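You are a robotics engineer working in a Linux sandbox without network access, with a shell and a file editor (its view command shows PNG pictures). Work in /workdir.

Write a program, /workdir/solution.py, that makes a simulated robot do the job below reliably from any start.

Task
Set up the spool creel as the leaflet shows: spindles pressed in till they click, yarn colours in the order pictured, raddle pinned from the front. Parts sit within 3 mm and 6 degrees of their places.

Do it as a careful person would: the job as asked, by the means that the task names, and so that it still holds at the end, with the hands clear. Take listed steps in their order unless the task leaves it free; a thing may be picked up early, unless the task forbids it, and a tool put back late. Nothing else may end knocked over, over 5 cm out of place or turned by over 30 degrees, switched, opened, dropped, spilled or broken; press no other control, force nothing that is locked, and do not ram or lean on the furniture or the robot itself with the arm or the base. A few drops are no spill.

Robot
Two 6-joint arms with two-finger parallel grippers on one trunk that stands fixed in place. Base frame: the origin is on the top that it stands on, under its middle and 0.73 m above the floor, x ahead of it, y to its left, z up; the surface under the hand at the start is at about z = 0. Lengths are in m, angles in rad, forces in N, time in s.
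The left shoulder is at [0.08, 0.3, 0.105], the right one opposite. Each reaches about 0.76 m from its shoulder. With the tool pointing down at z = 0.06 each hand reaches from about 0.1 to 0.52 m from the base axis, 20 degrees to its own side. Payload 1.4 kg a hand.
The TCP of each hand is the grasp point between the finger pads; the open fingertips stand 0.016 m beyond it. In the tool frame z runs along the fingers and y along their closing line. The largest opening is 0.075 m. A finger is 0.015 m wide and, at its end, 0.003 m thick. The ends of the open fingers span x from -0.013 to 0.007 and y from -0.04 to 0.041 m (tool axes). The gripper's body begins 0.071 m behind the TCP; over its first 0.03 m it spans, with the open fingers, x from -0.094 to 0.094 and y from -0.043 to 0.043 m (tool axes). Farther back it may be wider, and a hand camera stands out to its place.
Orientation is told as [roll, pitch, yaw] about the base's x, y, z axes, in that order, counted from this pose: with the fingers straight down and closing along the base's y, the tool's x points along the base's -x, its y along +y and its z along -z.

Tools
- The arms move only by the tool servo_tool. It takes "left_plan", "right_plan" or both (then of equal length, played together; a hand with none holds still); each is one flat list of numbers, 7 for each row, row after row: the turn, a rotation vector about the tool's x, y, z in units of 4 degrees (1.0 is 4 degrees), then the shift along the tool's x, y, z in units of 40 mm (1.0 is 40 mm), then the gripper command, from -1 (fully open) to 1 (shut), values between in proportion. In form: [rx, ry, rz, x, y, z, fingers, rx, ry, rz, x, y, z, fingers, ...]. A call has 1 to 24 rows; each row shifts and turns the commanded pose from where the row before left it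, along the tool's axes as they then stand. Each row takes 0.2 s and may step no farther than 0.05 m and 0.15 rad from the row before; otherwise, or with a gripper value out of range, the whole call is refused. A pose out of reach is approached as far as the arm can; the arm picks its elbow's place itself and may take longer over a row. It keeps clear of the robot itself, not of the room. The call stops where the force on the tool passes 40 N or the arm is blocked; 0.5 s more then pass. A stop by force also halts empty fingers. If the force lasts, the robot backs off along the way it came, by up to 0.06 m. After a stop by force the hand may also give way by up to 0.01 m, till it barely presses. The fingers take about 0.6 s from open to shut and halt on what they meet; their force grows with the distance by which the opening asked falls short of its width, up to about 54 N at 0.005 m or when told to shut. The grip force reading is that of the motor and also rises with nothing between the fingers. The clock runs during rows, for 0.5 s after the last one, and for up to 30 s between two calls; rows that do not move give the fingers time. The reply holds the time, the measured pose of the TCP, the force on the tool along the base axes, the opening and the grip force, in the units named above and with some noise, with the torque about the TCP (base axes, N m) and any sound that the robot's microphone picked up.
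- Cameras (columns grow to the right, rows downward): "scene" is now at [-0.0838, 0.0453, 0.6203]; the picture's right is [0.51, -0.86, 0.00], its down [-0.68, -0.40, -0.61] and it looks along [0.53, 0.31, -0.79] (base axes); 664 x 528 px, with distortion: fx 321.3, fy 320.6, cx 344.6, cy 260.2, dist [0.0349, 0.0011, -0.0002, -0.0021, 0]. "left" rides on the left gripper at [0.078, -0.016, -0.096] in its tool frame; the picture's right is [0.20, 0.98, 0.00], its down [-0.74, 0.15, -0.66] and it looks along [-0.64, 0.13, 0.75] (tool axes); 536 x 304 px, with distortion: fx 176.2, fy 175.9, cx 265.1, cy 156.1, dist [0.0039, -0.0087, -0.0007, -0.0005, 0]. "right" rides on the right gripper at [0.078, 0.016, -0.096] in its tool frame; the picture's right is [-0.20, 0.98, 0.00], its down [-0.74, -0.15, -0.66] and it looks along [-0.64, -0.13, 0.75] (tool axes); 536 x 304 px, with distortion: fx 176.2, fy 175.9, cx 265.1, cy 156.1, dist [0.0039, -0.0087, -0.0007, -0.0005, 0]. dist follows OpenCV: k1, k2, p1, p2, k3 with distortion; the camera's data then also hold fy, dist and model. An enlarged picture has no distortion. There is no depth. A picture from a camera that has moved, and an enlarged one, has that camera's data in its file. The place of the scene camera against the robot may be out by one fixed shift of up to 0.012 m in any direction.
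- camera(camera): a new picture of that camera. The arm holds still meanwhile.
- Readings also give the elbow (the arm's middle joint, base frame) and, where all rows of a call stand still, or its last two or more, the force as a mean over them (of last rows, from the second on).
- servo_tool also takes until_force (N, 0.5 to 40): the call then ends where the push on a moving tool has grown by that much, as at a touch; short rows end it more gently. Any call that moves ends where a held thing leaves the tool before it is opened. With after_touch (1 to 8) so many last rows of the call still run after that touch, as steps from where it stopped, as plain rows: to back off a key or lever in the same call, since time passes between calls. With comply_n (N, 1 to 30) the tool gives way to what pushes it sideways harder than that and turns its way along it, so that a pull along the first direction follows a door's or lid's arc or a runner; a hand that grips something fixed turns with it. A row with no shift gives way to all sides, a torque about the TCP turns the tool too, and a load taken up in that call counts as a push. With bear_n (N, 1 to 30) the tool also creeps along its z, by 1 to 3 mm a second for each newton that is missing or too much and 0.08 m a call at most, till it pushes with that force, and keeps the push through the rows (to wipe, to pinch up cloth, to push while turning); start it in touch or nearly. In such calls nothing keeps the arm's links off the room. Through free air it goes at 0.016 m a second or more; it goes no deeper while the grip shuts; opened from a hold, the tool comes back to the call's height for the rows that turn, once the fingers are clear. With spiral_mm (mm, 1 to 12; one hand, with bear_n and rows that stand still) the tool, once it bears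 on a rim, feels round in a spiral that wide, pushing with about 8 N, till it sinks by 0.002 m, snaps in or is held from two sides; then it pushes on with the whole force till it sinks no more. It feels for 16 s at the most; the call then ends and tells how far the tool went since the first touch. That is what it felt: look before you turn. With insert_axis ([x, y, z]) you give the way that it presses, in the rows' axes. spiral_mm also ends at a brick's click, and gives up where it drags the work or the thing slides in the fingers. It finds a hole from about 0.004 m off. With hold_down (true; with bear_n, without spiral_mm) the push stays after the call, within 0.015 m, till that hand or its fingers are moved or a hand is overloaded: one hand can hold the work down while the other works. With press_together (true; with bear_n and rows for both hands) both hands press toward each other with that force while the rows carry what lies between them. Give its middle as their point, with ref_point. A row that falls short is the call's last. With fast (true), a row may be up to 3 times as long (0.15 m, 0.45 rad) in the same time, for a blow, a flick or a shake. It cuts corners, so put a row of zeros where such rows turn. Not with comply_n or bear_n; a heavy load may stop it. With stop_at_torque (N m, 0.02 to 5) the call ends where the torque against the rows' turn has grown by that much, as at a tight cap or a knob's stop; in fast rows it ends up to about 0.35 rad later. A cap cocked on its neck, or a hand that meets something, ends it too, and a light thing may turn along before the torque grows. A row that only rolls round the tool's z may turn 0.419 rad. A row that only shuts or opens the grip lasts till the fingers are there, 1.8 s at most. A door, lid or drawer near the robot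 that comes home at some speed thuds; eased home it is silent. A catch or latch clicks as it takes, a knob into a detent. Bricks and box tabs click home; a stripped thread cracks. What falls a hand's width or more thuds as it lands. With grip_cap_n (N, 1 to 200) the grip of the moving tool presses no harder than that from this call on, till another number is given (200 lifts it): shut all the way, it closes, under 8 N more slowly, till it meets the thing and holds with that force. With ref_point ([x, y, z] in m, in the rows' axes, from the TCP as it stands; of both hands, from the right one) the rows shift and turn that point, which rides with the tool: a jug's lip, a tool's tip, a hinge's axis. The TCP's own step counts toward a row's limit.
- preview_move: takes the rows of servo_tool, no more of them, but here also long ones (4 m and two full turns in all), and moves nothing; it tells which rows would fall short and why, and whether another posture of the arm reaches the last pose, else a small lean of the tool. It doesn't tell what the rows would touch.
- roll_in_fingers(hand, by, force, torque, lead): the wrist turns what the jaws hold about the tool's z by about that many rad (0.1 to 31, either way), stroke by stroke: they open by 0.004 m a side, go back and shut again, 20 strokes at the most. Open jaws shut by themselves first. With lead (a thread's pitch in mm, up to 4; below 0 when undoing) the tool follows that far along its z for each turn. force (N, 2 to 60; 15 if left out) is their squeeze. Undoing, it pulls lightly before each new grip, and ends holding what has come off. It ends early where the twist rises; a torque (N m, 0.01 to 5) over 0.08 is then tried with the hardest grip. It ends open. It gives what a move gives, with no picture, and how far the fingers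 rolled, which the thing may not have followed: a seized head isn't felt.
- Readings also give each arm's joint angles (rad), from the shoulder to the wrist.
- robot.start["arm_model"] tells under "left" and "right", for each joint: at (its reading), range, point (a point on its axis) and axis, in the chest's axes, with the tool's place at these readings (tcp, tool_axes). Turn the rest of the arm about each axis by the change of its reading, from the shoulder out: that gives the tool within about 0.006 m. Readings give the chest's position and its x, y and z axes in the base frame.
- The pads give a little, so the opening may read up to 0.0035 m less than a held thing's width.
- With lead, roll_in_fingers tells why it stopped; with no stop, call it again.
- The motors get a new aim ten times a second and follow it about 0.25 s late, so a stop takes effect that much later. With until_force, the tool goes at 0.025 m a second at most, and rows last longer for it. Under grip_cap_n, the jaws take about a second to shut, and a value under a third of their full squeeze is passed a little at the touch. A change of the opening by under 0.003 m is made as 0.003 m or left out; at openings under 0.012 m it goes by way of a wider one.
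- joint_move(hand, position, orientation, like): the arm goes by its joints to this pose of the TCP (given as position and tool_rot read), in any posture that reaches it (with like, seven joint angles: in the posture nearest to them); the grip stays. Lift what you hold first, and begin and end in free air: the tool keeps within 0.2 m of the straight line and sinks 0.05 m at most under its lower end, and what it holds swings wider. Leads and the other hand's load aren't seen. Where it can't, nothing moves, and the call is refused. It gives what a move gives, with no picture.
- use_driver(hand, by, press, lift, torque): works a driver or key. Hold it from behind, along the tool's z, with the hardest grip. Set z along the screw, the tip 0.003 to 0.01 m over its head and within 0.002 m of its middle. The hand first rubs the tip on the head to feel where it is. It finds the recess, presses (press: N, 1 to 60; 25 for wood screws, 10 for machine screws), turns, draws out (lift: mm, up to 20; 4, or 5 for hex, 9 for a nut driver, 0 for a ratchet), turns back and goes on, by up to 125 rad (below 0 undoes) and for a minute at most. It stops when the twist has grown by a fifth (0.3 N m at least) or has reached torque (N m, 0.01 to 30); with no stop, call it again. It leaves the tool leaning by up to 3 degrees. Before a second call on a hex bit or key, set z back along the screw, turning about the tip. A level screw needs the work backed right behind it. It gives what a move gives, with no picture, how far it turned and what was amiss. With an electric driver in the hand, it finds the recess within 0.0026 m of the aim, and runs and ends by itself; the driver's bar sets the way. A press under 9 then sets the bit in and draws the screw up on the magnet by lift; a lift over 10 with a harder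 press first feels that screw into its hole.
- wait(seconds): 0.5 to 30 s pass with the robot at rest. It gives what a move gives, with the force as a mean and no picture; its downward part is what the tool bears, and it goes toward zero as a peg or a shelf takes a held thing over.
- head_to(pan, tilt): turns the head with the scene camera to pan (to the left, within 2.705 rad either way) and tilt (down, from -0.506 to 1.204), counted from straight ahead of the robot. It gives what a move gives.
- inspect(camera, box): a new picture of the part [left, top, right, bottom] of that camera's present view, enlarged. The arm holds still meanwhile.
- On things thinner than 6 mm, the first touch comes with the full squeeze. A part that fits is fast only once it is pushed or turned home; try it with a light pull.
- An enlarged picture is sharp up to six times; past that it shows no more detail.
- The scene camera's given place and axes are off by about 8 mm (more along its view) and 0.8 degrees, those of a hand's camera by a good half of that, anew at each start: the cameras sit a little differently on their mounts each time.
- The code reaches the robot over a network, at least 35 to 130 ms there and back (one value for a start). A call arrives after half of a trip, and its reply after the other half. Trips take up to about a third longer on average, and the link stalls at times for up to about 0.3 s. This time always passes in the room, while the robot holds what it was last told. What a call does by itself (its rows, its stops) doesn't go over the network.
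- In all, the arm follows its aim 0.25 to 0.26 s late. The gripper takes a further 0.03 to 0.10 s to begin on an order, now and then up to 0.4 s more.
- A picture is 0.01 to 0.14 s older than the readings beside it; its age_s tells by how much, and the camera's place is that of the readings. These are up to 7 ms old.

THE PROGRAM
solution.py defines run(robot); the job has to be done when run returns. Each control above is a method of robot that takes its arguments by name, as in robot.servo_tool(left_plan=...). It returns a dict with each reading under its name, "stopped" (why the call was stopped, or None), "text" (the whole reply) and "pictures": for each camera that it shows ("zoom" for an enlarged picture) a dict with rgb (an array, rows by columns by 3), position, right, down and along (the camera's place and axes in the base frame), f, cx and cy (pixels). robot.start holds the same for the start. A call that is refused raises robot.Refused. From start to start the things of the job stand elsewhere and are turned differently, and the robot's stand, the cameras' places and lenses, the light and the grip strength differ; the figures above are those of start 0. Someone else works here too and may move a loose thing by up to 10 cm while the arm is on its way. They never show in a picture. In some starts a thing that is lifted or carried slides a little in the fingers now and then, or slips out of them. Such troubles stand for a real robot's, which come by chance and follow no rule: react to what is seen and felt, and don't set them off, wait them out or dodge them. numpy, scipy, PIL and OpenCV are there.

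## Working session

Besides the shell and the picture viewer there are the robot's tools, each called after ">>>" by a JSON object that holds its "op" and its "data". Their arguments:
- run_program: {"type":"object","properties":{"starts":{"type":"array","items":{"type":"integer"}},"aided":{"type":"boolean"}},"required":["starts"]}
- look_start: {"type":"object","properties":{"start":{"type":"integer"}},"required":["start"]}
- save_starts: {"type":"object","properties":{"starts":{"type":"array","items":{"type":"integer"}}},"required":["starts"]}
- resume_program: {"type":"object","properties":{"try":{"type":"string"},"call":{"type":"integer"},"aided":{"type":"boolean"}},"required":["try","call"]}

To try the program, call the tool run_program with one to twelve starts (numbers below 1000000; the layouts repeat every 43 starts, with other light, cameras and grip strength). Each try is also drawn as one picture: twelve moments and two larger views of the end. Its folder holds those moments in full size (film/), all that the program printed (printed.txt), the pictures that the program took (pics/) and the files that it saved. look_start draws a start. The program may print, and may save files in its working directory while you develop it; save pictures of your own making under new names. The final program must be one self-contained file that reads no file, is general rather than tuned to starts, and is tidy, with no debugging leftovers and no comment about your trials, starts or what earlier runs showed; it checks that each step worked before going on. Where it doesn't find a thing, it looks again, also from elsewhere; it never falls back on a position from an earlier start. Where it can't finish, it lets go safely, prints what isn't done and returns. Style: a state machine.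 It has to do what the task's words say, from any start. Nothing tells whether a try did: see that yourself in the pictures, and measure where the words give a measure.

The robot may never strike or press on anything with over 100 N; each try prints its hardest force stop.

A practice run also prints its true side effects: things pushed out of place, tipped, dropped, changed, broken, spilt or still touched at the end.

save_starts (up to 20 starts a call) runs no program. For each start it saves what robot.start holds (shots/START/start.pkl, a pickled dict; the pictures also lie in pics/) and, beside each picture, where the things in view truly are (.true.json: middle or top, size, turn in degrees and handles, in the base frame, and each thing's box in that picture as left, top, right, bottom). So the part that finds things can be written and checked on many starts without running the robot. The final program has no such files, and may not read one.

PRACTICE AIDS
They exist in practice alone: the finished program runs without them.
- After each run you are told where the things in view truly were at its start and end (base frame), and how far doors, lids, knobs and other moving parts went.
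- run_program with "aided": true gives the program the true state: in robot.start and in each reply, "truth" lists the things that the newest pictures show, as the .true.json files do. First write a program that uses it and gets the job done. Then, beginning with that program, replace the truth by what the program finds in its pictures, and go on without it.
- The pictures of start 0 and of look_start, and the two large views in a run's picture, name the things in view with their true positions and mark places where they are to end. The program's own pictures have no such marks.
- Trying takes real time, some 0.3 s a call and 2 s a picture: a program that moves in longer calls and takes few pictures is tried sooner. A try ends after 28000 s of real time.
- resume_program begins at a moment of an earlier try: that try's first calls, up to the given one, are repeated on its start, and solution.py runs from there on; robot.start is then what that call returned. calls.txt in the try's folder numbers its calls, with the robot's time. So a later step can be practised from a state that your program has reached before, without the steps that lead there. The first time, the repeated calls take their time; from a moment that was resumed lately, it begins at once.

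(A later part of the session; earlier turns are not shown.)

```bash
cd /workdir; cat src/k_job.py
```

```text
# ----------------------------------------------------------------------------------------------
# Keeping track of where everything is
# ----------------------------------------------------------------------------------------------

READY = np.array([0, -0.1, 0.03, 1.2, 0, 0])
KIT_RADIUS = 0.65


class Workshop:
    """The robot and what it knows of its table."""

    def __init__(self, robot):
        self.arms = [Arm(robot, "left"), Arm(robot, "right")]
        self.head, self.room = Head(robot), Room(self.arms)
        self.hands = {arm: Hand(self.room, arm) for arm in self.arms}
        self.board = self.first_place = self.colours = None
        self.unseen = np.zeros((0, 3))

    def unfold(self):
        """Lifts both hands over all that stands on the table and swings them out of the head's view."""
        for arm in self.arms:
            arm.sweep(READY, np.r_[arm.parked[0], READY[1:]], arm.parked)

    def park(self, arm):
        if not arm.is_parked:
            self.hands[arm].travel(arm.parked)

    def use(self, arm):
        """Makes room for an arm, sees to it that its errors are known, and returns its hand."""
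        for other in self.arms:
            if other is not arm:
                self.park(other)
        if not arm.calibrated:
            self.calibrate(arm)
        return self.hands[arm]

    def calibrate(self, arm):
        """Learns an arm's errors from pictures of the known things, taken in several postures."""
        local = apply(inverse(self.board.pose), arm.stand[:3, 3])
        towards = apply(self.board.pose, (0, np.clip(local[1], -0.25, 0), 0)) - arm.stand[:3, 3]
        ahead = np.array([np.arctan2(towards[1], towards[0]), 0, 0, 0, 0, 0]) + (norm(towards) > 0.5) * np.array([0, 0.2, 0, -0.4, 0, 0])
        postures = [(0, -0.1, 0.05, 1.2, 0, 0), (0.2, 0.25, -0.2, 0.9, -0.4, 0.7), (-0.2, 0, 0.1, 0.9, 0.4, -0.7),
                    (0, -0.3, 0.1, 1.2, 0, 0.3), (0.3, -0.2, 0, 1.3, 0, -0.3), (-0.3, -0.2, 0, 1.3, 0, 0)]
        good, fingers = 0, False
        for q in ahead + postures:
            while self.room.clearance(arm, q[None], WIDEST)[0] < FAR - 0.002 and q[1] > -0.5:
                q[1] -= 0.1
            self.hands[arm].travel(q)
            fingers = fingers or arm.fit_fingers(arm.picture(arm.size * (0.24, 0.3), arm.size * (0.75, 0.8)))
            sight = Sight(self.room, arm, [arm.picture()], marks=self.room.things).run()
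            if sight.agrees():
                sight.keep()
                good += 1
            if good == 3:
                arm.calibrated = True
                return
        arm.covariance = arm.covariance + arm.first_covariance
        raise Lost(self.board)

    def find_board(self):
        """Searches the head's view for the base, from which everything else is then measured."""
        view = self.head.mosaic(3)
        self.room.things += itertools.islice(Scan(self.room, self.head, view, (0.3, 0), 0.8).find(BOARD, 1), 1)
        for self.board in self.room.things:
            Sight(self.room, self.head, [view], {self.board: sliding(self.board, 0.005, 0.02)}).run().keep()
            table = self.unseen = self.worktop()
            scan = self.review(self.head, view, self.board.middle, KIT_RADIUS)
            others = {thing: sliding(thing, 0.002, 0.02) for thing in self.room.things if thing is not self.board and not thing.base}
            Sight(self.room, self.head, [view], others, marks=[self.board]).run().keep()
            self.room.clutter, self.first_place = Clutter(scan), self.board.middle
            self.unseen = np.vstack([self.unseen, table[self.room.clutter.distance(table - EZ * 0.02) < 0.015]])
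            return True
        return False

    def worktop(self):
        """Points just over all of the table round the base that an arm can work on."""
        points = table_grid(self.board.middle, KIT_RADIUS, 0.03).reshape(-1, 3)
        away = self.room.arm_distance(points)
        behind = apply(inverse(self.board.pose), points)[:, 0] > 0.35
        return points[(away > 0.08) & (away < 0.68) & (points[:, 0] > -0.03) & ~behind] + EZ * 0.03

    def review(self, camera, view, centre, radius, doubted=None):
        """Brings what is known of a part of the table up to date from a view. doubted is a thing that may have moved."""
        room = self.room
        standing = [thing for thing in room.things if not any(thing is arm.held for arm in self.arms)]
        sight = Sight(room, camera, [view], marks=[thing for thing in standing if not doubted or doubted not in (thing, thing.base)]).run()
        if sight.agrees():
            sight.keep()
        scan = Scan(room, camera, view, centre, radius)
        for thing in standing:
            if thing is doubted or (sight.misses(thing) and not thing.home and norm(thing.middle[:2] - centre[:2]) < radius + 0.1):
                self.follow(thing, scan)
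        for kind, count in KIT.items():
            if kind is not RESTS or not room.clutter:
                for thing in scan.find(kind, count - len(room.of(kind))):
                    room.things.append(thing)
                    if room.clutter:
                        room.clutter.leave_out([thing])
        for leaflet in room.of(LEAFLET):
            self.colours = self.colours or scan.read_leaflet(leaflet)
        seen = room.shows(view, self.unseen, room.things) & (np.abs(self.unseen - centre)[:, :2].max(1) < radius)
        self.unseen = self.unseen[~seen]
        return scan

    def follow(self, thing, scan):
        """Finds a thing anew that doesn't show at its place; a part that isn't near is forgotten."""
        found, rating = scan.confirm(thing.kind, thing.pose, thing.base, thing)
        if rating < 0.6 and thing.kind in FIXTURES:
            found = next(scan.find(thing.kind, 1, thing), thing)
        if rating >= 0.6 or thing.kind in FIXTURES:
            thing.pose = found.pose
        else:
            self.room.things.remove(thing)

    def relocate(self, fixture):
        """Finds a fixture that has been moved, with the head's camera or else with a hand's."""
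        before = fixture.pose
        for arm in self.arms:
            self.park(arm)
            arm.covariance = arm.covariance + 0.02 * arm.first_covariance
        self.review(self.head, self.head.mosaic(3), fixture.middle, 0.2, fixture)
        if fixture.pose is before and any(arm.calibrated for arm in self.arms):
            self.look_at(fixture.middle)

    def make_room(self, need, bearable, near):
        """Slides the base a little aside, by a spool near a point, if the cost need() isn't bearable; tells whether it did."""
        room, board = self.room, self.board
        start, now, options = board.pose, need(), []
        for distance, angle in itertools.product((0.02, 0.04), range(0, 360, 30)) if now > bearable else ():
            shift = turn(EZ * angle * DEG) @ EX * distance
            board.pose = shifted(start, shift)
            if room.space_round(board) > 0.006 and norm(board.middle - self.first_place) < 0.043:
                options.append((need(), shift))
        board.pose = start
        cost, shift = min(options, key=lambda option: option[0], default=(now, None))
        spools = sorted((spool for spool in room.of(SPOOL) if spool.home), key=lambda spool: norm(spool.middle - near))
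        if cost > now - 1 or not spools:
            return False
        hold, spool = min(((room.hold_to_slide(spool, shift), spool) for spool in spools[:3]), key=lambda choice: choice[0].cost)
        note('CHOOSE', 'shift by ' + spool.name, hold.arm.name, describe(hold.grasp), 'cost %.1f' % hold.cost, 'via%.0f,%.0f:%.1f>%.1f' % (*shift[:2] * 1000, now, cost))  #DEV
        if hold.cost < np.inf:
            self.use(hold.arm).drag(spool, hold, shift)
        return hold.cost < np.inf

    def examine(self, seat):
        """Looks at the part in a seat from its side; tells whether it is home."""
        for arm in self.nearest_arms(seat.part.middle):
            if len(self.room.side_views(arm, seat.part)):
                hand = self.use(arm)
                for q in self.room.side_views(arm, seat.part)[:6:2]:
                    if self.room.way(arm, q, arm.opening):
                        hand.travel(q)
                        home = hand.check_seated(seat)
                        if home is not None:
                            return home
        raise Lost(seat.part)

    def nearest_arms(self, target):
        """The arms that are free to look at a point, the handiest first."""
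        busy = [arm for arm in self.arms if arm.held]
        return busy or sorted(self.arms, key=lambda arm: norm(target - arm.stand[:3, 3]) - 0.1 * arm.calibrated + 0.15 * arm.is_parked)

    def face(self, target):
        """Points a hand's camera at a point; returns that arm, or None if none can get there."""
        for arm in self.nearest_arms(target):
            if len(self.room.viewpoints(arm, target, 0.3)):
                hand = self.use(arm)
                for q in self.room.viewpoints(arm, target, 0.3)[:3]:
                    if self.room.way(arm, q, arm.opening):
                        hand.travel(q)
                        return arm
        return None

    def look_at(self, target, radius=0.2):
        """Reviews the table round a point with a hand's camera; tells whether one could get there."""
        arm = self.face(target)
        if arm:
            self.review(arm, arm.mosaic(2), target, radius)
        return arm is not None

    def look_further(self, wanted):
        """Looks at the unseen part of the table that is most wanted; tells whether there was one.

        wanted gives a weight for each of some points.
        """
        weights = (norm(self.unseen[:, None] - self.unseen, -1) < 0.12) @ wanted(self.unseen)
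        if weights.max(initial=0) < 3:
            return False
        target = self.unseen[weights.argmax()]
        self.unseen = self.unseen[norm(self.unseen - target, 1) > 0.05]
        if not self.look_at(target):
            self.unseen = self.unseen[norm(self.unseen - target, 1) > 0.1]
        return True


# ----------------------------------------------------------------------------------------------
# The job: a state machine. Each state is a method that returns the next state.
# ----------------------------------------------------------------------------------------------

PATIENCE = 8


class Job:
    def __init__(self, robot):
        self.robot, self.shop = robot, Workshop(robot)
        self.room = self.shop.room
        self.steps = []
        self.seat = self.part = self.hold = self.stopover = self.lost = None
        self.stop, self.setbacks, self.checked = 0, 0, False

    @property
    def seats(self):
        return [seat for step in self.steps for seat in step]

    @property
    def hand(self):
        return self.shop.hands[self.hold.arm]

    @property
    def holding(self):
        return self.hold is not None and self.hold.arm.held is not None

    def run(self, state):
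        while state:
            trace_state(self, state)  #DEV
            try:
                state = state()
            except (Setback, self.robot.Refused) as trouble:
                state = self.note_setback(trouble, state)

    def note_setback(self, trouble, state):
        print(f"Setback in '{state.__name__}': {trouble}")
        note('SETBACK', state.__name__, trouble)  #DEV
        self.setbacks += 1
        self.lost = getattr(trouble, "thing", self.lost)
        if self.seat:
            self.seat.setbacks += 1
        if state in (self.give_up, self.finish):
            return self.report
        if self.setbacks > 5 * PATIENCE or (self.seat.setbacks if self.seat else self.setbacks) > PATIENCE:
            return self.give_up
        return self.recover if self.shop.board else self.survey

    def survey(self):
        """Finds the kit with the head's camera, turning the head until the base is in view."""
        shop = self.shop
        shop.unfold()
        for pan in (None, 0.0, 0.8, -0.8):
            if pan is not None:
                shop.head.turn_to(pan, 0.95)
            if shop.find_board():
                return self.look_round
        return self.give_up

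    def look_round(self):
        """Looks into the corners near the parts that were hidden from the head, and reads the leaflet."""
        shop = self.shop
        middles = np.array([thing.middle for thing in self.room.things if thing.kind in PARTS or thing is shop.board])
        if shop.look_further(lambda points: 1.0 * (norm(points[:, None] - middles, -1).min(1, initial=1) < 0.2)):
            return self.look_round
        if not shop.colours:
            leaflets = [apply(leaflet.pose, on_leaflet(np.zeros((1, 2)))[0]) for leaflet in self.room.of(LEAFLET)]
            shop.look_at(leaflets[0] if leaflets else apply(shop.board.pose, (0.2, 0, 0.05)), 0.3)
        if not shop.colours:
            raise Setback("the leaflet can't be read")
        self.steps = seats_as_pictured(self.room, shop.colours)
        return self.choose

    def choose(self):
        """Takes up the next seat of the leaflet's first step that isn't done."""
        waiting = next(filter(None, ([seat for seat in step if not seat.done] for step in self.steps)), None)
        if not waiting:
            self.seat = None
            return self.check_all
        self.seat = min(waiting, key=lambda seat: seat.setbacks)
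        if self.seat.part:
            return self.examine
        if not any(map(self.seat.takes, self.room.things)):
            return self.search
        return self.make_room if self.seat.kind is PIN else self.plan

    def make_room(self):
        """Slides the base aside where a pin's seat is too near an arm's foot for the hand."""
        pin = next(filter(self.seat.takes, self.room.things))

        def need():
            return max(self.room.least_cost(PIN, lambda arm, grasp: seat.hold(arm, pin, grasp)[0]) for seat in self.steps[-1] if not seat.part)

        if self.seat.setbacks < PATIENCE // 2 and self.shop.make_room(need, 7.5, self.seat.pose()[:3, 3]):
            self.seat.setbacks += 1
            return self.make_room
        return self.plan

    def search(self):
        """Looks for a part for the seat: where it was last, then from the head, then all over the table."""
        shop = self.shop

        def found():
            return any(map(self.seat.takes, self.room.things))

        last = self.part.middle * (1, 1, 0) if self.part and self.seat.takes(self.part) else None
        if last is not None and shop.look_at(last + EZ * 0.03) and found():
            return self.choose
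        for arm in shop.arms:
            shop.park(arm)
        shop.review(shop.head, shop.head.mosaic(3), shop.board.middle, KIT_RADIUS)
        hidden, shop.unseen = shop.unseen, shop.worktop()
        centre = last if last is not None else hidden.mean(0) if len(hidden) else shop.board.middle
        while not found() and shop.look_further(lambda points: 1 / (0.5 + 2 * norm(points - centre, 1))):
            pass
        if not found():
            self.seat.setbacks += PATIENCE // 2
            raise Setback(f"no part for the {self.seat.name} is to be found")
        return self.choose

    def plan(self):
        """Chooses the part, the arm and the grasp. A pin is first pushed some way out of its block where that helps."""
        seat = self.seat
        parts = sorted(filter(seat.takes, self.room.things), key=lambda part: norm(part.middle - seat.pose()[:3, 3]))[:4]
        cost, self.part, self.hold, self.stopover = cheapest_route(seat, parts)
        for pin in parts:
            if cost > 5 and pin.base and pin.base.kind is BLOCK:
                with pin.supposed_at(pushed_out(pin)):
                    helps = cheapest_route(seat, [pin]).cost < cost - 1
                if helps and (hold := self.room.best_push(pin, FROM_BEHIND, behind(pin, self.room))).cost < np.inf:
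                    self.part, self.hold = pin, hold
                    return self.push_out
        if cost == np.inf:
            return self.free_part
        note('CHOOSE', seat.name, self.hold.arm.name, describe(self.hold.grasp), 'cost %.1f' % cost, 'via' if self.stopover else '')  #DEV
        return self.reach

    def free_part(self):
        """Slides the base aside where the part lies too near it for the fingers."""
        room, part = self.room, self.part

        def need():
            return room.least_cost(part.kind, lambda arm, grasp: room.hold(arm, part, grasp, source_of(part, room), True))

        if part.base or not self.shop.make_room(need, 7.5, part.middle):
            raise Setback(f"no grasp gets a part to the {self.seat.name}")
        self.seat.setbacks += 1
        return self.choose

    def push_out(self):
        """Pushes a pin from behind, so that its head stands clear of the block."""
        hand, pin = self.shop.use(self.hold.arm), self.part
        note('CHOOSE', 'push-out', self.hold.arm.name, describe(self.hold.grasp), 'cost %.1f' % self.hold.cost, 'via')  #DEV
        hand.travel(hand.arm.joints(shifted(self.hold.tool, behind(pin, self.room).way)), 0)
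        hand.push_out(pin, inverse(behind(pin, self.room).pose) @ self.hold.tool, pushed_out(pin))
        return self.plan

    def reach(self):
        """Brings the open fingers before the part and measures it from there."""
        hold, part = self.hold, self.part
        hand = self.shop.use(hold.arm)
        part.pose = hold.tool @ inverse(hold.grasp.tool)
        hold.arm.trouble[self.seat, [grasp is hold.grasp for grasp in part.kind.grasps].index(True)] += 0.5
        hand.travel(hold.arm.joints(hold.tool @ pose(-EZ * STANDOFF)), hold.grasp.width + SLACK)
        hand.size_up(part)
        if self.room.hold(hold.arm, part, hold.grasp, source_of(part, self.room), True).cost == np.inf:
            raise Setback(f"there is no room for the fingers at the {part.name}")
        return self.grasp

    def grasp(self):
        self.hand.grasp(self.part, self.hold.grasp, source_of(self.part, self.room))
        return self.set_down if self.stopover else self.carry

    def carry(self):
        """Takes the part, as it now sits in the fingers, to just before its seat."""
        arm, seat = self.hold.arm, self.seat
        hold, self.stop = seat.hold(arm, self.part, self.hold.grasp, arm.grip)
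        if hold.cost == np.inf:
            return self.set_down
        seat.board.slots = [(seat.kind, seat.spot)]
        seat.spin = seat.spin @ pose(rotation=(inverse(seat.pose()) @ hold.tool @ arm.grip)[:3, :3])
        self.hand.travel(arm.joints(shifted(hold.tool, seat.place(self.stop).way)))
        return self.insert

    def insert(self):
        self.hand.insert(self.seat, self.stop)
        return self.release

    def release(self):
        """Lets go of the part in its seat and checks that it stays home."""
        seat, part = self.seat, self.part
        part.sit_in(seat.board)
        self.hand.let_go(self.hold.grasp.width + part.kind.release)
        if part.kind.pushes:
            return self.examine
        part.home = bool(self.hand.check_seated(seat))
        return self.choose

    def push(self):
        """Pushes a part that is part way in its seat home with the fingertips."""
        seat, place = self.seat, self.seat.place(0)
        self.hold = self.room.best_push(seat.part, seat.kind.pushes, place)
        if self.hold.cost == np.inf:
            raise Setback(f"the fingertips can't get at the {seat.name}")
        note('PUSH', seat.name, self.hold.arm.name, describe(self.hold.grasp), 'cost %.1f' % self.hold.cost)  #DEV
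        hand = self.shop.use(self.hold.arm)
        hand.travel(hand.arm.joints(shifted(self.hold.tool, 0.7 * place.way)), 0)
        hand.push_home(seat, inverse(place.pose) @ self.hold.tool, min(0.004 + 0.001 * seat.setbacks, 0.007))
        return self.examine if seat.setbacks % 3 else self.choose

    def examine(self):
        """Checks from the side whether the part in the seat is home, and sees to it if it isn't."""
        seat = self.seat
        self.part = seat.part
        self.part.home = self.shop.examine(seat)
        if self.part.home:
            return self.choose
        seat.setbacks += 1
        if seat.setbacks > PATIENCE or any(seat in other.under and other.part for other in self.seats):
            return self.give_up
        return self.push if seat.kind.pushes else self.plan

    def set_down(self):
        """Puts the held part on the table, from where it is taken anew."""
        arm, grasp = self.hold.arm, self.hold.grasp
        places = ([self.stopover] if self.stopover else []) + stopovers(self.part, self.room)
        holds = ((self.room.hold_over(arm, self.part, grasp, place, arm.grip), place) for place in places)
        hold, place = next(((hold, place) for hold, place in holds if hold.cost < 6), (None, None))
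        self.stopover = None
        if not hold:
            raise Setback(f"there is no place to put the {self.part.name} down")
        self.hand.travel(arm.joints(shifted(hold.tool, place.way)))
        self.hand.set_down(hold.tool @ arm.grip, grasp.width + SLACK)
        return self.choose if self.seat.setbacks <= PATIENCE else self.finish

    def recover(self):
        """Gets the hand clear, finds out what it holds and where a lost thing is, and goes on from there."""
        shop, lost, self.lost = self.shop, self.lost, None
        for hand in shop.hands.values():
            slipped = hand.get_clear()
            lost = slipped or lost
        if lost and lost.kind in PARTS and not lost.home:
            lost.sit_in(None)
            self.room.things[:] = [thing for thing in self.room.things if thing is not lost]
        if lost:
            shop.look_at(lost.middle * (1, 1, 0) + EZ * 0.03) if lost.kind in PARTS else shop.relocate(lost)
        if self.holding:
            self.hand.check_grip()
            return self.carry if self.seat.setbacks % 3 and not self.stopover else self.set_down
        return self.choose if self.steps else self.look_round

    def check_all(self):
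        """Looks over the whole creel; a part that doesn't show in its seat is examined anew."""
        board, parts = self.shop.board, [seat.part for seat in self.seats]
        arm = None if self.checked else self.shop.face(board.middle + EZ * 0.04)
        if not arm:
            return self.finish
        self.checked = True
        sight = Sight(self.room, arm, [arm.picture()], {board: sliding(board, 0.002, 0.016)}, marks=self.room.things).run()
        note('CHECK', {seat.name: (round(sight.support.get(seat.part, 0), 2), round(sight.share(seat.part), 1)) for seat in self.seats})  #DEV
        for part in parts:
            part.home = not sight.misses(part)
        return self.finish if all(part.home for part in parts) else self.choose

    def give_up(self):
        """Puts down what is held."""
        if self.holding:
            self.seat.setbacks += PATIENCE
            self.hand.get_clear()
        if self.holding:
            self.set_down()
        return self.finish

    def finish(self):
        for arm in self.shop.arms:
            if not arm.held:
                self.shop.park(arm)
        return self.report

    def report(self):
        missing = [seat.name for seat in self.seats if not seat.done] if self.steps else ["all of it"]
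        print("Not done: " + ", ".join(missing) if missing else "The creel is set up.")


def run(robot):
    job = Job(robot)
    job.run(job.survey)
```

```bash
cd /workdir; cat src/h_find.py src/g_look.py
```

```text
# ----------------------------------------------------------------------------------------------
# Finding things whose place is not known
# ----------------------------------------------------------------------------------------------

DIRECTIONS = 12


def edge_strengths(rgb):
    """How clear an edge is at each pixel, and the angle of its normal."""
    xx = xy = yy = level = 0
    for channel in cv2.split(rgb):
        smooth = cv2.GaussianBlur(channel.astype(np.float32), (0, 0), 0.6)
        across, down = (cv2.Sobel(smooth, -1, *order, scale=0.25) for order in ((1, 0), (0, 1)))
        xx, xy, yy, level = xx + across * across, xy + across * down, yy + down * down, level + smooth / 3
    slope = np.sqrt((xx + yy + np.hypot(xx - yy, 2 * xy)) / 2) / (level + 50)
    return np.dstack([np.clip((slope - 0.04) / 0.14, 0, 1), np.arctan2(2 * xy, xx - yy) / 2])


def edge_maps(rgb):
    """For each direction, how much more clearly than round about an edge runs near each pixel."""
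    clear, angle = cv2.split(in_bands(edge_strengths, rgb))
    maps = np.zeros((DIRECTIONS, *np.add(clear.shape, 2)), np.int8)
    for k in range(DIRECTIONS):
        near = cv2.dilate(clear * np.exp(-8 * np.sin(angle - k * np.pi / DIRECTIONS) ** 2), np.ones((3, 3)))
        maps[k, 1:-1, 1:-1] = 100 * (near - 0.6 * cv2.GaussianBlur(near, (0, 0), 6))
    return maps


def in_bands(function, rows):
    """Applies a function to a long array bit by bit, which spares memory."""
    return np.concatenate([function(band) for band in np.array_split(rows, 12)])


def table_grid(centre, radius, step):
    """A square of points on the table, row by row."""
    ticks = np.arange(-int(radius / step), int(radius / step) + 1) * step
    return np.stack(np.meshgrid(centre[0] + ticks, centre[1] + ticks, [0.0], indexing="ij"), -1)[:, :, 0]


def tint(colours, table):
    """Redness, blueness and lightness of colours, counted from the table's."""
    red, green, blue = np.moveaxis(np.log((colours + np.float32(4)) / np.float32(table + 4)), -1, 0)
    return np.stack([red - green, blue - green, (red + green) / 2], -1)


def tint_miss(seen, wanted):
    """How far tints are from the nearest wanted one, where 1 is as far as light and shade can take them."""
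    least = np.float32(np.inf)
    for one in np.float32(wanted):
        weights = np.float32([1, 0.7, 0.22]) / (0.1 + 0.25 * norm(one[:2]))
        least = np.minimum(least, np.square(seen - one) @ np.square(weights))
    return np.sqrt(least)


def yarn_of(seen):
    return min(YARNS, key=lambda name: tint_miss(seen, [YARNS[name]]))


class Scan:
    """Searches a view, round about a point of the table, for things that rest on a level."""

    def __init__(self, room, camera, view, centre, radius):
        self.room, self.camera, self.view, self.centre, self.radius = room, camera, view, centre, radius
        self.edges, self.likeness = {}, {}
        points = table_grid(centre, max(radius, 0.2), 0.015).reshape(-1, 3)
        colours = view.sample(view.project(points[room.shows(view, points)]))
        wooden = colours[(colours[:, 0] > 1.1 * colours[:, 1]) & (colours[:, 1] > 1.25 * colours[:, 2])]
        self.table = np.median(wooden, 0) if len(wooden) else view.rgb.mean((0, 1))

    def tints_at(self, points):
        return tint(self.view.sample(self.view.project(points)), self.table)

    def tints_of(self, thing, skip=()):
        points = apply(thing.pose, thing.kind.core)
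        shown = self.room.shows(self.view, points, [thing, *skip])
        return self.tints_at(points[shown] if shown.any() else points)

    def suits(self, thing, skip=()):
        """A weight from 0.4 to 1 for how well the view's colours at a thing suit it."""
        wanted = [YARNS[thing.colour]] if thing.colour else thing.kind.tints
        return min(1, 0.4 + (tint_miss(self.tints_of(thing, skip), wanted) < 1).mean())

    def scores(self, kind, placed, offsets):
        """How well a kind's edges and colours meet those in the view, for a pose shifted by each of the offsets."""
        view, back = self.view, inverse(self.view.eye)
        depth = apply(back @ placed, kind.middle)[2]
        points, tangents = visible_edges(None, kind.shape, back @ placed, most=70)
        if depth < 0.05 or len(points) < 12:
            return np.zeros(len(offsets))
        scale = 0.5 ** (max(0, round(2 * np.log2(view.f * kind.grain / depth / 3))) / 2)
        if (scale, kind) not in self.likeness:
            small = cv2.resize(view.rgb, None, fx=scale, fy=scale, interpolation=cv2.INTER_AREA)
            self.edges[scale] = self.edges[scale] if scale in self.edges else edge_maps(small)
            self.likeness = {key: image for key, image in self.likeness.items() if key[1] is kind}
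            self.likeness[scale, kind] = np.pad(in_bands(lambda band: np.exp(-tint_miss(tint(band, self.table), kind.tints) ** 2), small), 1)

        def cells(points):
            x, y, z = (apply(back @ placed, points).T[:, None] + (offsets @ back[:3, :3].T).T[..., None]).astype(np.float32)
            z = view.f * scale / np.maximum(z, 0.02)
            return tuple(np.clip(v * z + (middle + 0.5) * scale + 1, 0, size - 1).astype(int)
                         for v, middle, size in zip((y, x), view.centre[::-1], self.edges[scale].shape[1:]))

        _, normals = edge_normals(view, back @ placed, points, tangents)
        directions = np.round(np.arctan2(normals[:, 1], normals[:, 0]) * DIRECTIONS / np.pi).astype(int) % DIRECTIONS
        return self.edges[scale][(directions, *cells(points))].mean(1) / 100 * np.sqrt(self.likeness[scale, kind][cells(kind.core[:24])].mean(1))

    def guesses(self, kind):
        """Poses at which a kind may rest, on the table or on the base, the likeliest first."""
        found, grid = [], table_grid(self.centre, self.radius, kind.grain)
        on_board, in_reach = np.zeros(grid.shape[:2], bool), (self.room.arm_distance(grid) < 0.76) & (grid[..., 0] > -0.03)
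        for board in self.room.of(BOARD) if kind in PARTS else ():
            on_board = (np.abs(apply(inverse(board.pose), grid)[..., :2]) < BOARD.shape.high[:2]).all(-1)
        for rest, raised in itertools.product(kind.rests, np.unique(on_board)):
            rest = shifted(rest, EZ * BOARD_TOP * raised)
            middle = apply(rest, kind.middle)
            reach = norm(apply(rest, kind.corners)[:, :2] - middle[:2], 1).max()
            alike = cv2.medianBlur(np.uint8(tint_miss(self.tints_at(grid + EZ * middle[2]), kind.tints) < 0.8), 3)
            spots = grid[(cv2.dilate(alike, np.ones((5, 5))) > 0) & in_reach & (on_board == raised)]
            spots = spots[self.room.shows(self.view, spots + EZ * middle[2]) | (reach > 0.1)]
            cells = np.unique(np.round(spots / max(0.08, 2 * reach)), axis=0, return_inverse=True)[1].ravel()
            upright = abs(rest[2, 2]) > 0.8
            period = 2 * np.pi / (len(kind.turns) if upright else 1)
            count = 1 if upright and kind.round else int(period * reach / kind.grain / 1.2)
            for yaw, cell in itertools.product(np.arange(count) * period / count, np.unique(cells)):
                if kind not in (BOARD, LEAFLET, BLOCK) or abs(wrapped(yaw)) < 0.8:
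                    here = spots[cells == cell]
                    placed = pose(here.mean(0), turn(EZ * yaw)) @ shifted(rest, -middle * (1, 1, 0))
                    scores = self.scores(kind, placed, here - here.mean(0))
                    found += [(scores[k], shifted(placed, here[k] - here.mean(0))) for k in np.argsort(-scores)[:6]]
        chosen = []
        for score, placed in sorted(found, key=lambda entry: -entry[0])[:1000]:
            near = [other for other in chosen if norm(apply(placed, kind.middle) - apply(other, kind.middle)) < 0.025]
            if score > 0.15 and len(near) < 2 and len(chosen) < 40 and not any(kind.alike(placed, other, 2 * kind.grain) for other in near):
                chosen.append(placed)
        return chosen

    def confirm(self, kind, guess, base=None, old=None):
        """Fits a kind near a guess; returns the thing and how well it shows. old is a thing that it may be."""
        thing, room = Thing(kind, guess), self.room
        thing.sit_in(base)
        family = [other for other in room.things if old and old in (other, other.base)]
        if room.crowded(thing, 0.006, family):
            return thing, 0.0
        shift = 0.002 if base else kind.grain
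        spreads = sliding(thing, shift, 2 * shift / norm(kind.corners[-1] - kind.middle))
        sight = Sight(room, self.camera, [self.view], {thing: spreads}, marks=[], steady=bool(room.things), unseen=family).run()
        thing.pose = sight.state(sight.fit.x)[1][thing]
        thing.colour = yarn_of(np.median(self.tints_of(thing, family), 0)) if kind is SPOOL else None
        from_behind = kind is LEAFLET and apply(inverse(thing.pose), self.view.eye[:3, 3])[0] > -0.1
        if room.crowded(thing, 0.002, family) or sight.share(thing) < 0.4 or from_behind:
            return thing, 0.0
        rating = sight.support[thing] * self.suits(thing, family)
        return thing, rating + (0.1 * self.filled_slots(thing) if rating > 0.45 and not old else 0)

    def filled_slots(self, fixture):
        """How many of a fixture's slots show their parts, which speaks for it."""
        self.room.things.append(fixture)
        count = sum(self.confirm(part, fixture.pose @ slot, fixture)[1] > 0.55 for part, slot in fixture.slots)
        self.room.things.remove(fixture)
        return count

    def find(self, kind, most, old=None):
        """Yields up to so many things of a kind, those that show best first, each one after the last is in the room."""
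        slots = [(base.pose @ slot, base) for base in self.room.things for part, slot in base.slots if part is kind]
        for guesses in (slots, None):
            if guesses is None and most > 0:
                guesses = [(guess, None) for guess in self.guesses(kind)]
            while guesses and most > 0:
                rated = sorted((self.confirm(kind, guess, base, old) for guess, base in guesses), key=lambda entry: -entry[1])
                thing, rating = rated[0]
                trace_found(thing, rating)  #DEV
                if rating < (0.55 if thing.base or old else 0.68 if kind in PARTS or kind.slots else 0.62):
                    break
                yield thing
                most -= 1
                guesses = [(other.pose, other.base) for other, rating in rated[1:] if rating > 0.4]

    def read_leaflet(self, leaflet):
        """The yarn colours that the leaflet's view from above has at the base's holes, or None."""
        angles = np.arange(12) * np.pi / 6
        discs = on_leaflet((HOLES[:, None] + 0.015 * np.c_[np.cos(angles), np.sin(angles)]).reshape(-1, 2))
        margin = on_leaflet(np.c_[np.full(9, 0.13), np.linspace(-0.15, 0.15, 9)])
        points = apply(leaflet.pose, np.vstack([discs, margin]))
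        if not self.room.shows(self.view, points, [leaflet]).all():
            return None
        tints = self.tints_at(points)
        printed = np.median(tints[:len(discs)].reshape(len(HOLES), -1, 3), 1) - np.median(tints[len(discs):], 0)
        real = PAPER + printed * (1.45, 1.45, 1.1)
        colours = [yarn_of(one) for one in real]
        note('leaflet', colours, tint_miss(real, SPOOL.tints))  #DEV
        return colours if len(set(colours)) == len(HOLES) and tint_miss(real, SPOOL.tints).max() < 1.5 else None


class Clutter:
    """How near points are to whatever stands on the table and is no part of the kit, and where the table was seen bare."""

    STEP, LEVELS = 0.01, 24

    def __init__(self, scan):
        room, view = scan.room, scan.view
        scan.edges.clear()
        grid = table_grid((0.9, 0), 1.0, self.STEP)[:100]
        columns = (grid[:, :, None] + np.outer(np.arange(self.LEVELS) * self.STEP, EZ)).reshape(-1, 3)
        strange = cv2.dilate(in_bands(lambda band: self.unlike_table(tint(band, scan.table)), view.smooth), np.ones((9, 9)))
        solid = in_bands(lambda points: (view.sample(view.project(points), strange) > 0) & room.shows(view, points), columns)
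        solid = np.cumprod(solid.reshape(-1, self.LEVELS), 1) > 0
        feet = grid.reshape(-1, 3)
        bare = ~solid[:, 0] & room.shows(view, feet, room.things)
        solid[(feet[:, 0] < 0.1) | ~solid[:, 2] | (room.arm_distance(feet) < 0.13)] = False
        for thing in room.things:
            bare[thing.kind.shape.distance(apply(inverse(thing.pose), feet)) < 0.025] = True
        self.origin, self.eye, self.solid = grid[0, 0], view.eye[:3, 3], solid.reshape(*grid.shape[:2], -1)
        self.bare = ndimage.distance_transform_edt(ndimage.binary_closing(bare.reshape(grid.shape[:2]))) * self.STEP
        self.leave_out(room.things)

    def leave_out(self, things):
        """Takes out what is in line with known things, as seen from the head."""
        cells = np.argwhere(self.solid)
        for thing in things:
            back = inverse(thing.pose)
            in_line = thing.kind.shape.first_hit(apply(back, self.eye), apply(back, self.origin + cells * self.STEP), 0.015) < 2
            self.solid[tuple(cells[in_line].T)] = False
        self.solid[0, 0] = True
        self.distances = ndimage.distance_transform_edt(~self.solid) * self.STEP

    @staticmethod
    def unlike_table(tints):
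        contrast = cv2.morphologyEx(tints[..., 2], cv2.MORPH_GRADIENT, np.ones((3, 3)))
        return np.uint8((norm(tints[..., :2], -1) > 0.25) | (contrast > 0.25))

    def cells(self, points):
        return np.clip(np.round((points - self.origin) / self.STEP).astype(int), 0, np.array(self.distances.shape) - 1)

    def distance(self, points):
        cells = self.cells(points)
        return self.distances[tuple(cells.T)] + norm(points - self.origin - cells * self.STEP, 1) - self.STEP

    def bare_round(self, points):
        return self.bare[tuple(self.cells(points).T[:2])]


# ----------------------------------------------------------------------------------------------
# Measuring things whose place is roughly known
# ----------------------------------------------------------------------------------------------


def sliding(thing, shift, spin=0.0):
    """Spreads of a thing that may lie elsewhere on its level and be turned on it. The raddle's rests raise it a little."""
    upright = thing.kind.round and abs(thing.pose[2, 2]) > 0.9
    return np.array([shift, shift, 0.0015 * (thing.kind is RADDLE), 0, 0, 0 if upright else spin])


def wobbling(shift, lean):
    """Spreads of a thing that may be off in every way."""
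    return np.array([shift] * 3 + [lean] * 3)


class Sight:
    """One picture, fitted to the camera's error, the loose things' poses and the grip of a held one.

    loose maps things, bases first, to their spreads in the room's axes, gripped are those of the held
    part in the tool's axes, and marks are things whose poses are taken as known.
    """

    def __init__(self, room, camera, views, loose=None, gripped=None, marks=None, steady=False, unseen=()):
        self.camera, self.views, self.view, self.loose = camera, views, views[0], dict(loose or {})
        self.held = camera.held if gripped is not None else None
        self.marks = [t for t in room.things if t.kind in FIXTURES] if marks is None else marks
        self.eye = camera.eye()
        spreads = list(self.loose.values()) + ([gripped] if self.held else [])
        self.used = np.r_[np.ones(6), *spreads] > 0
        covariance = np.diag(np.r_[np.zeros(6), *spreads] ** 2)
        covariance[:6, :6] = camera.spread() * (1e-4 if steady else 1)
        if self.held and gripped[0] < 0.003:
            ray = unit(camera.grip[:3, 3] - camera.seat()[:3, 3])
            across = np.eye(3) - 0.97 * np.outer(ray, ray)
            covariance[-6:-3, -6:-3] = across @ covariance[-6:-3, -6:-3] @ across
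        self.covariance = covariance[self.used][:, self.used]

        back = inverse(self.eye)
        self.hiders = [(t, t.kind.shape, back @ t.pose, 0.0002) for t in room.things if t not in unseen and self.shows(t.corners())]
        for arm in room.arms:
            if arm is camera:
                self.hiders.append((arm, gripper_shape(arm.opening), inverse(arm.seat()), 0.0005))
            else:
                self.hiders += [(arm, shape, back @ link, 0.004) for shape, link in zip(LINKS, arm.links())
                                if self.shows(apply(link, shape.corners()))]
        self.things = list(self.loose) + ([self.held] if self.held else []) + [t for t in self.marks if t not in self.loose and self.shows(t.corners())]
        self.fit, self.support, self.close_support, self.count = None, {}, {}, {}

    def shows(self, corners):
        local = apply(inverse(self.eye), corners)
        pixels = self.view.pixels(local)
        return local[:, 2].max() > 0 and (pixels.max(0) > -20).all() and (pixels.min(0) < self.view.size + 20).all()

    def state(self, x):
        """The camera's pose, the loose things' poses and the grip at the parameters x."""
        steps = np.zeros(len(self.used))
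        steps[self.used] = x
        steps = steps.reshape(-1, 6)
        poses = {}
        for thing, step in zip(self.loose, steps[1:]):
            placed = poses[thing.base] @ thing.local if thing.base in poses else thing.pose
            poses[thing] = nudged(placed @ pose(thing.pivot), step) @ pose(-thing.pivot)
        grip = self.held and nudged(pose(PAD), steps[-1]) @ pose(-PAD) @ self.camera.grip
        return nudged(self.eye, steps[0]), poses, grip

    def scene(self, x):
        eye, poses, grip = self.state(x)
        placed = {t: inverse(eye) @ poses.get(t, t.pose) for t in self.things}
        if self.held:
            placed[self.held] = inverse(self.camera.seat()) @ grip
        return [(view, t.kind.shape, placed[t], [(shape, placed.get(owner, at), grow) for owner, shape, at, grow in self.hiders if owner is not t])
                for view in self.shown for t in self.things]

    def run(self):
        if not self.things:
            return self
        self.shown, spread = self.views[:1], 0.0
        for x in np.linalg.cholesky(self.covariance).T:
            moves = [self.view.pixels(apply(a[2], t.kind.middle)) - self.view.pixels(apply(b[2], t.kind.middle))
                     for t, a, b in zip(self.things, self.scene(0.01 * x), self.scene(0 * x))]
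            spread = spread + (norm(np.array(moves), 1) / 0.01) ** 2
        reach = np.clip(2.5 * np.sqrt(np.min(spread) if not self.loose and not self.held else np.max(spread[:len(self.loose) + bool(self.held)])), 8, 70)
        self.fit = Fit(self.scene, self.covariance).run(int(reach), 12 if reach < 20 else 40)
        self.support, self.count = dict(zip(self.things, self.fit.support)), dict(zip(self.things, self.fit.counts))
        if len(self.views) > 1:
            self.shown = self.views
            self.fit = Fit(self.scene, self.covariance, self.fit.x).run(8, 0)
        self.close_support = dict(zip(self.things, self.fit.support[-len(self.things):]))
        trace_sight(self, reach)  #DEV
        return self

    def share(self, thing):
        """How much of a thing is in the picture and not hidden."""
        whole = visible_edges(None, thing.kind.shape, inverse(self.eye) @ thing.pose)[0]
        return self.count.get(thing, 0) / max(len(whole), 1)

    def mean_support(self, things):
        """How well those of some things that show clearly are borne out, by the wide view and the close one."""
        shown = [(2 * self.support[t] + self.close_support[t] * (t.kind in PARTS)) / (2 + (t.kind in PARTS)) for t in things if self.count.get(t, 0) >= 25]
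        return np.mean(shown) if shown else 0

    def sees(self, thing):
        return self.count.get(thing, 0) >= 12 and self.support[thing] >= (0.4 if thing.kind is PIN else 0.55)

    def misses(self, thing):
        """Tells whether a thing that ought to show well doesn't."""
        return self.count.get(thing, 0) >= 40 and self.support[thing] < 0.4 and (thing.kind is BOARD or self.share(thing) > 0.6)

    def agrees(self):
        """Tells whether the picture bears out most of what is known."""
        return sum(self.support[t] * self.count[t] for t in self.things) > max(60, 0.55 * sum(self.count.values()))

    def keep(self):
        """Takes over what the fit has found."""
        eye, poses, grip = self.state(self.fit.x)
        self.camera.learn(self.fit.x[:6], self.fit.covariance[:6, :6])
        for view in self.views:
            view.eye = eye
        for thing, placed in poses.items():
            thing.pose = placed
        if self.held:
            self.camera.grip = grip
        if self.camera.held:
            self.camera.held.pose = self.camera.tool() @ self.camera.grip
```

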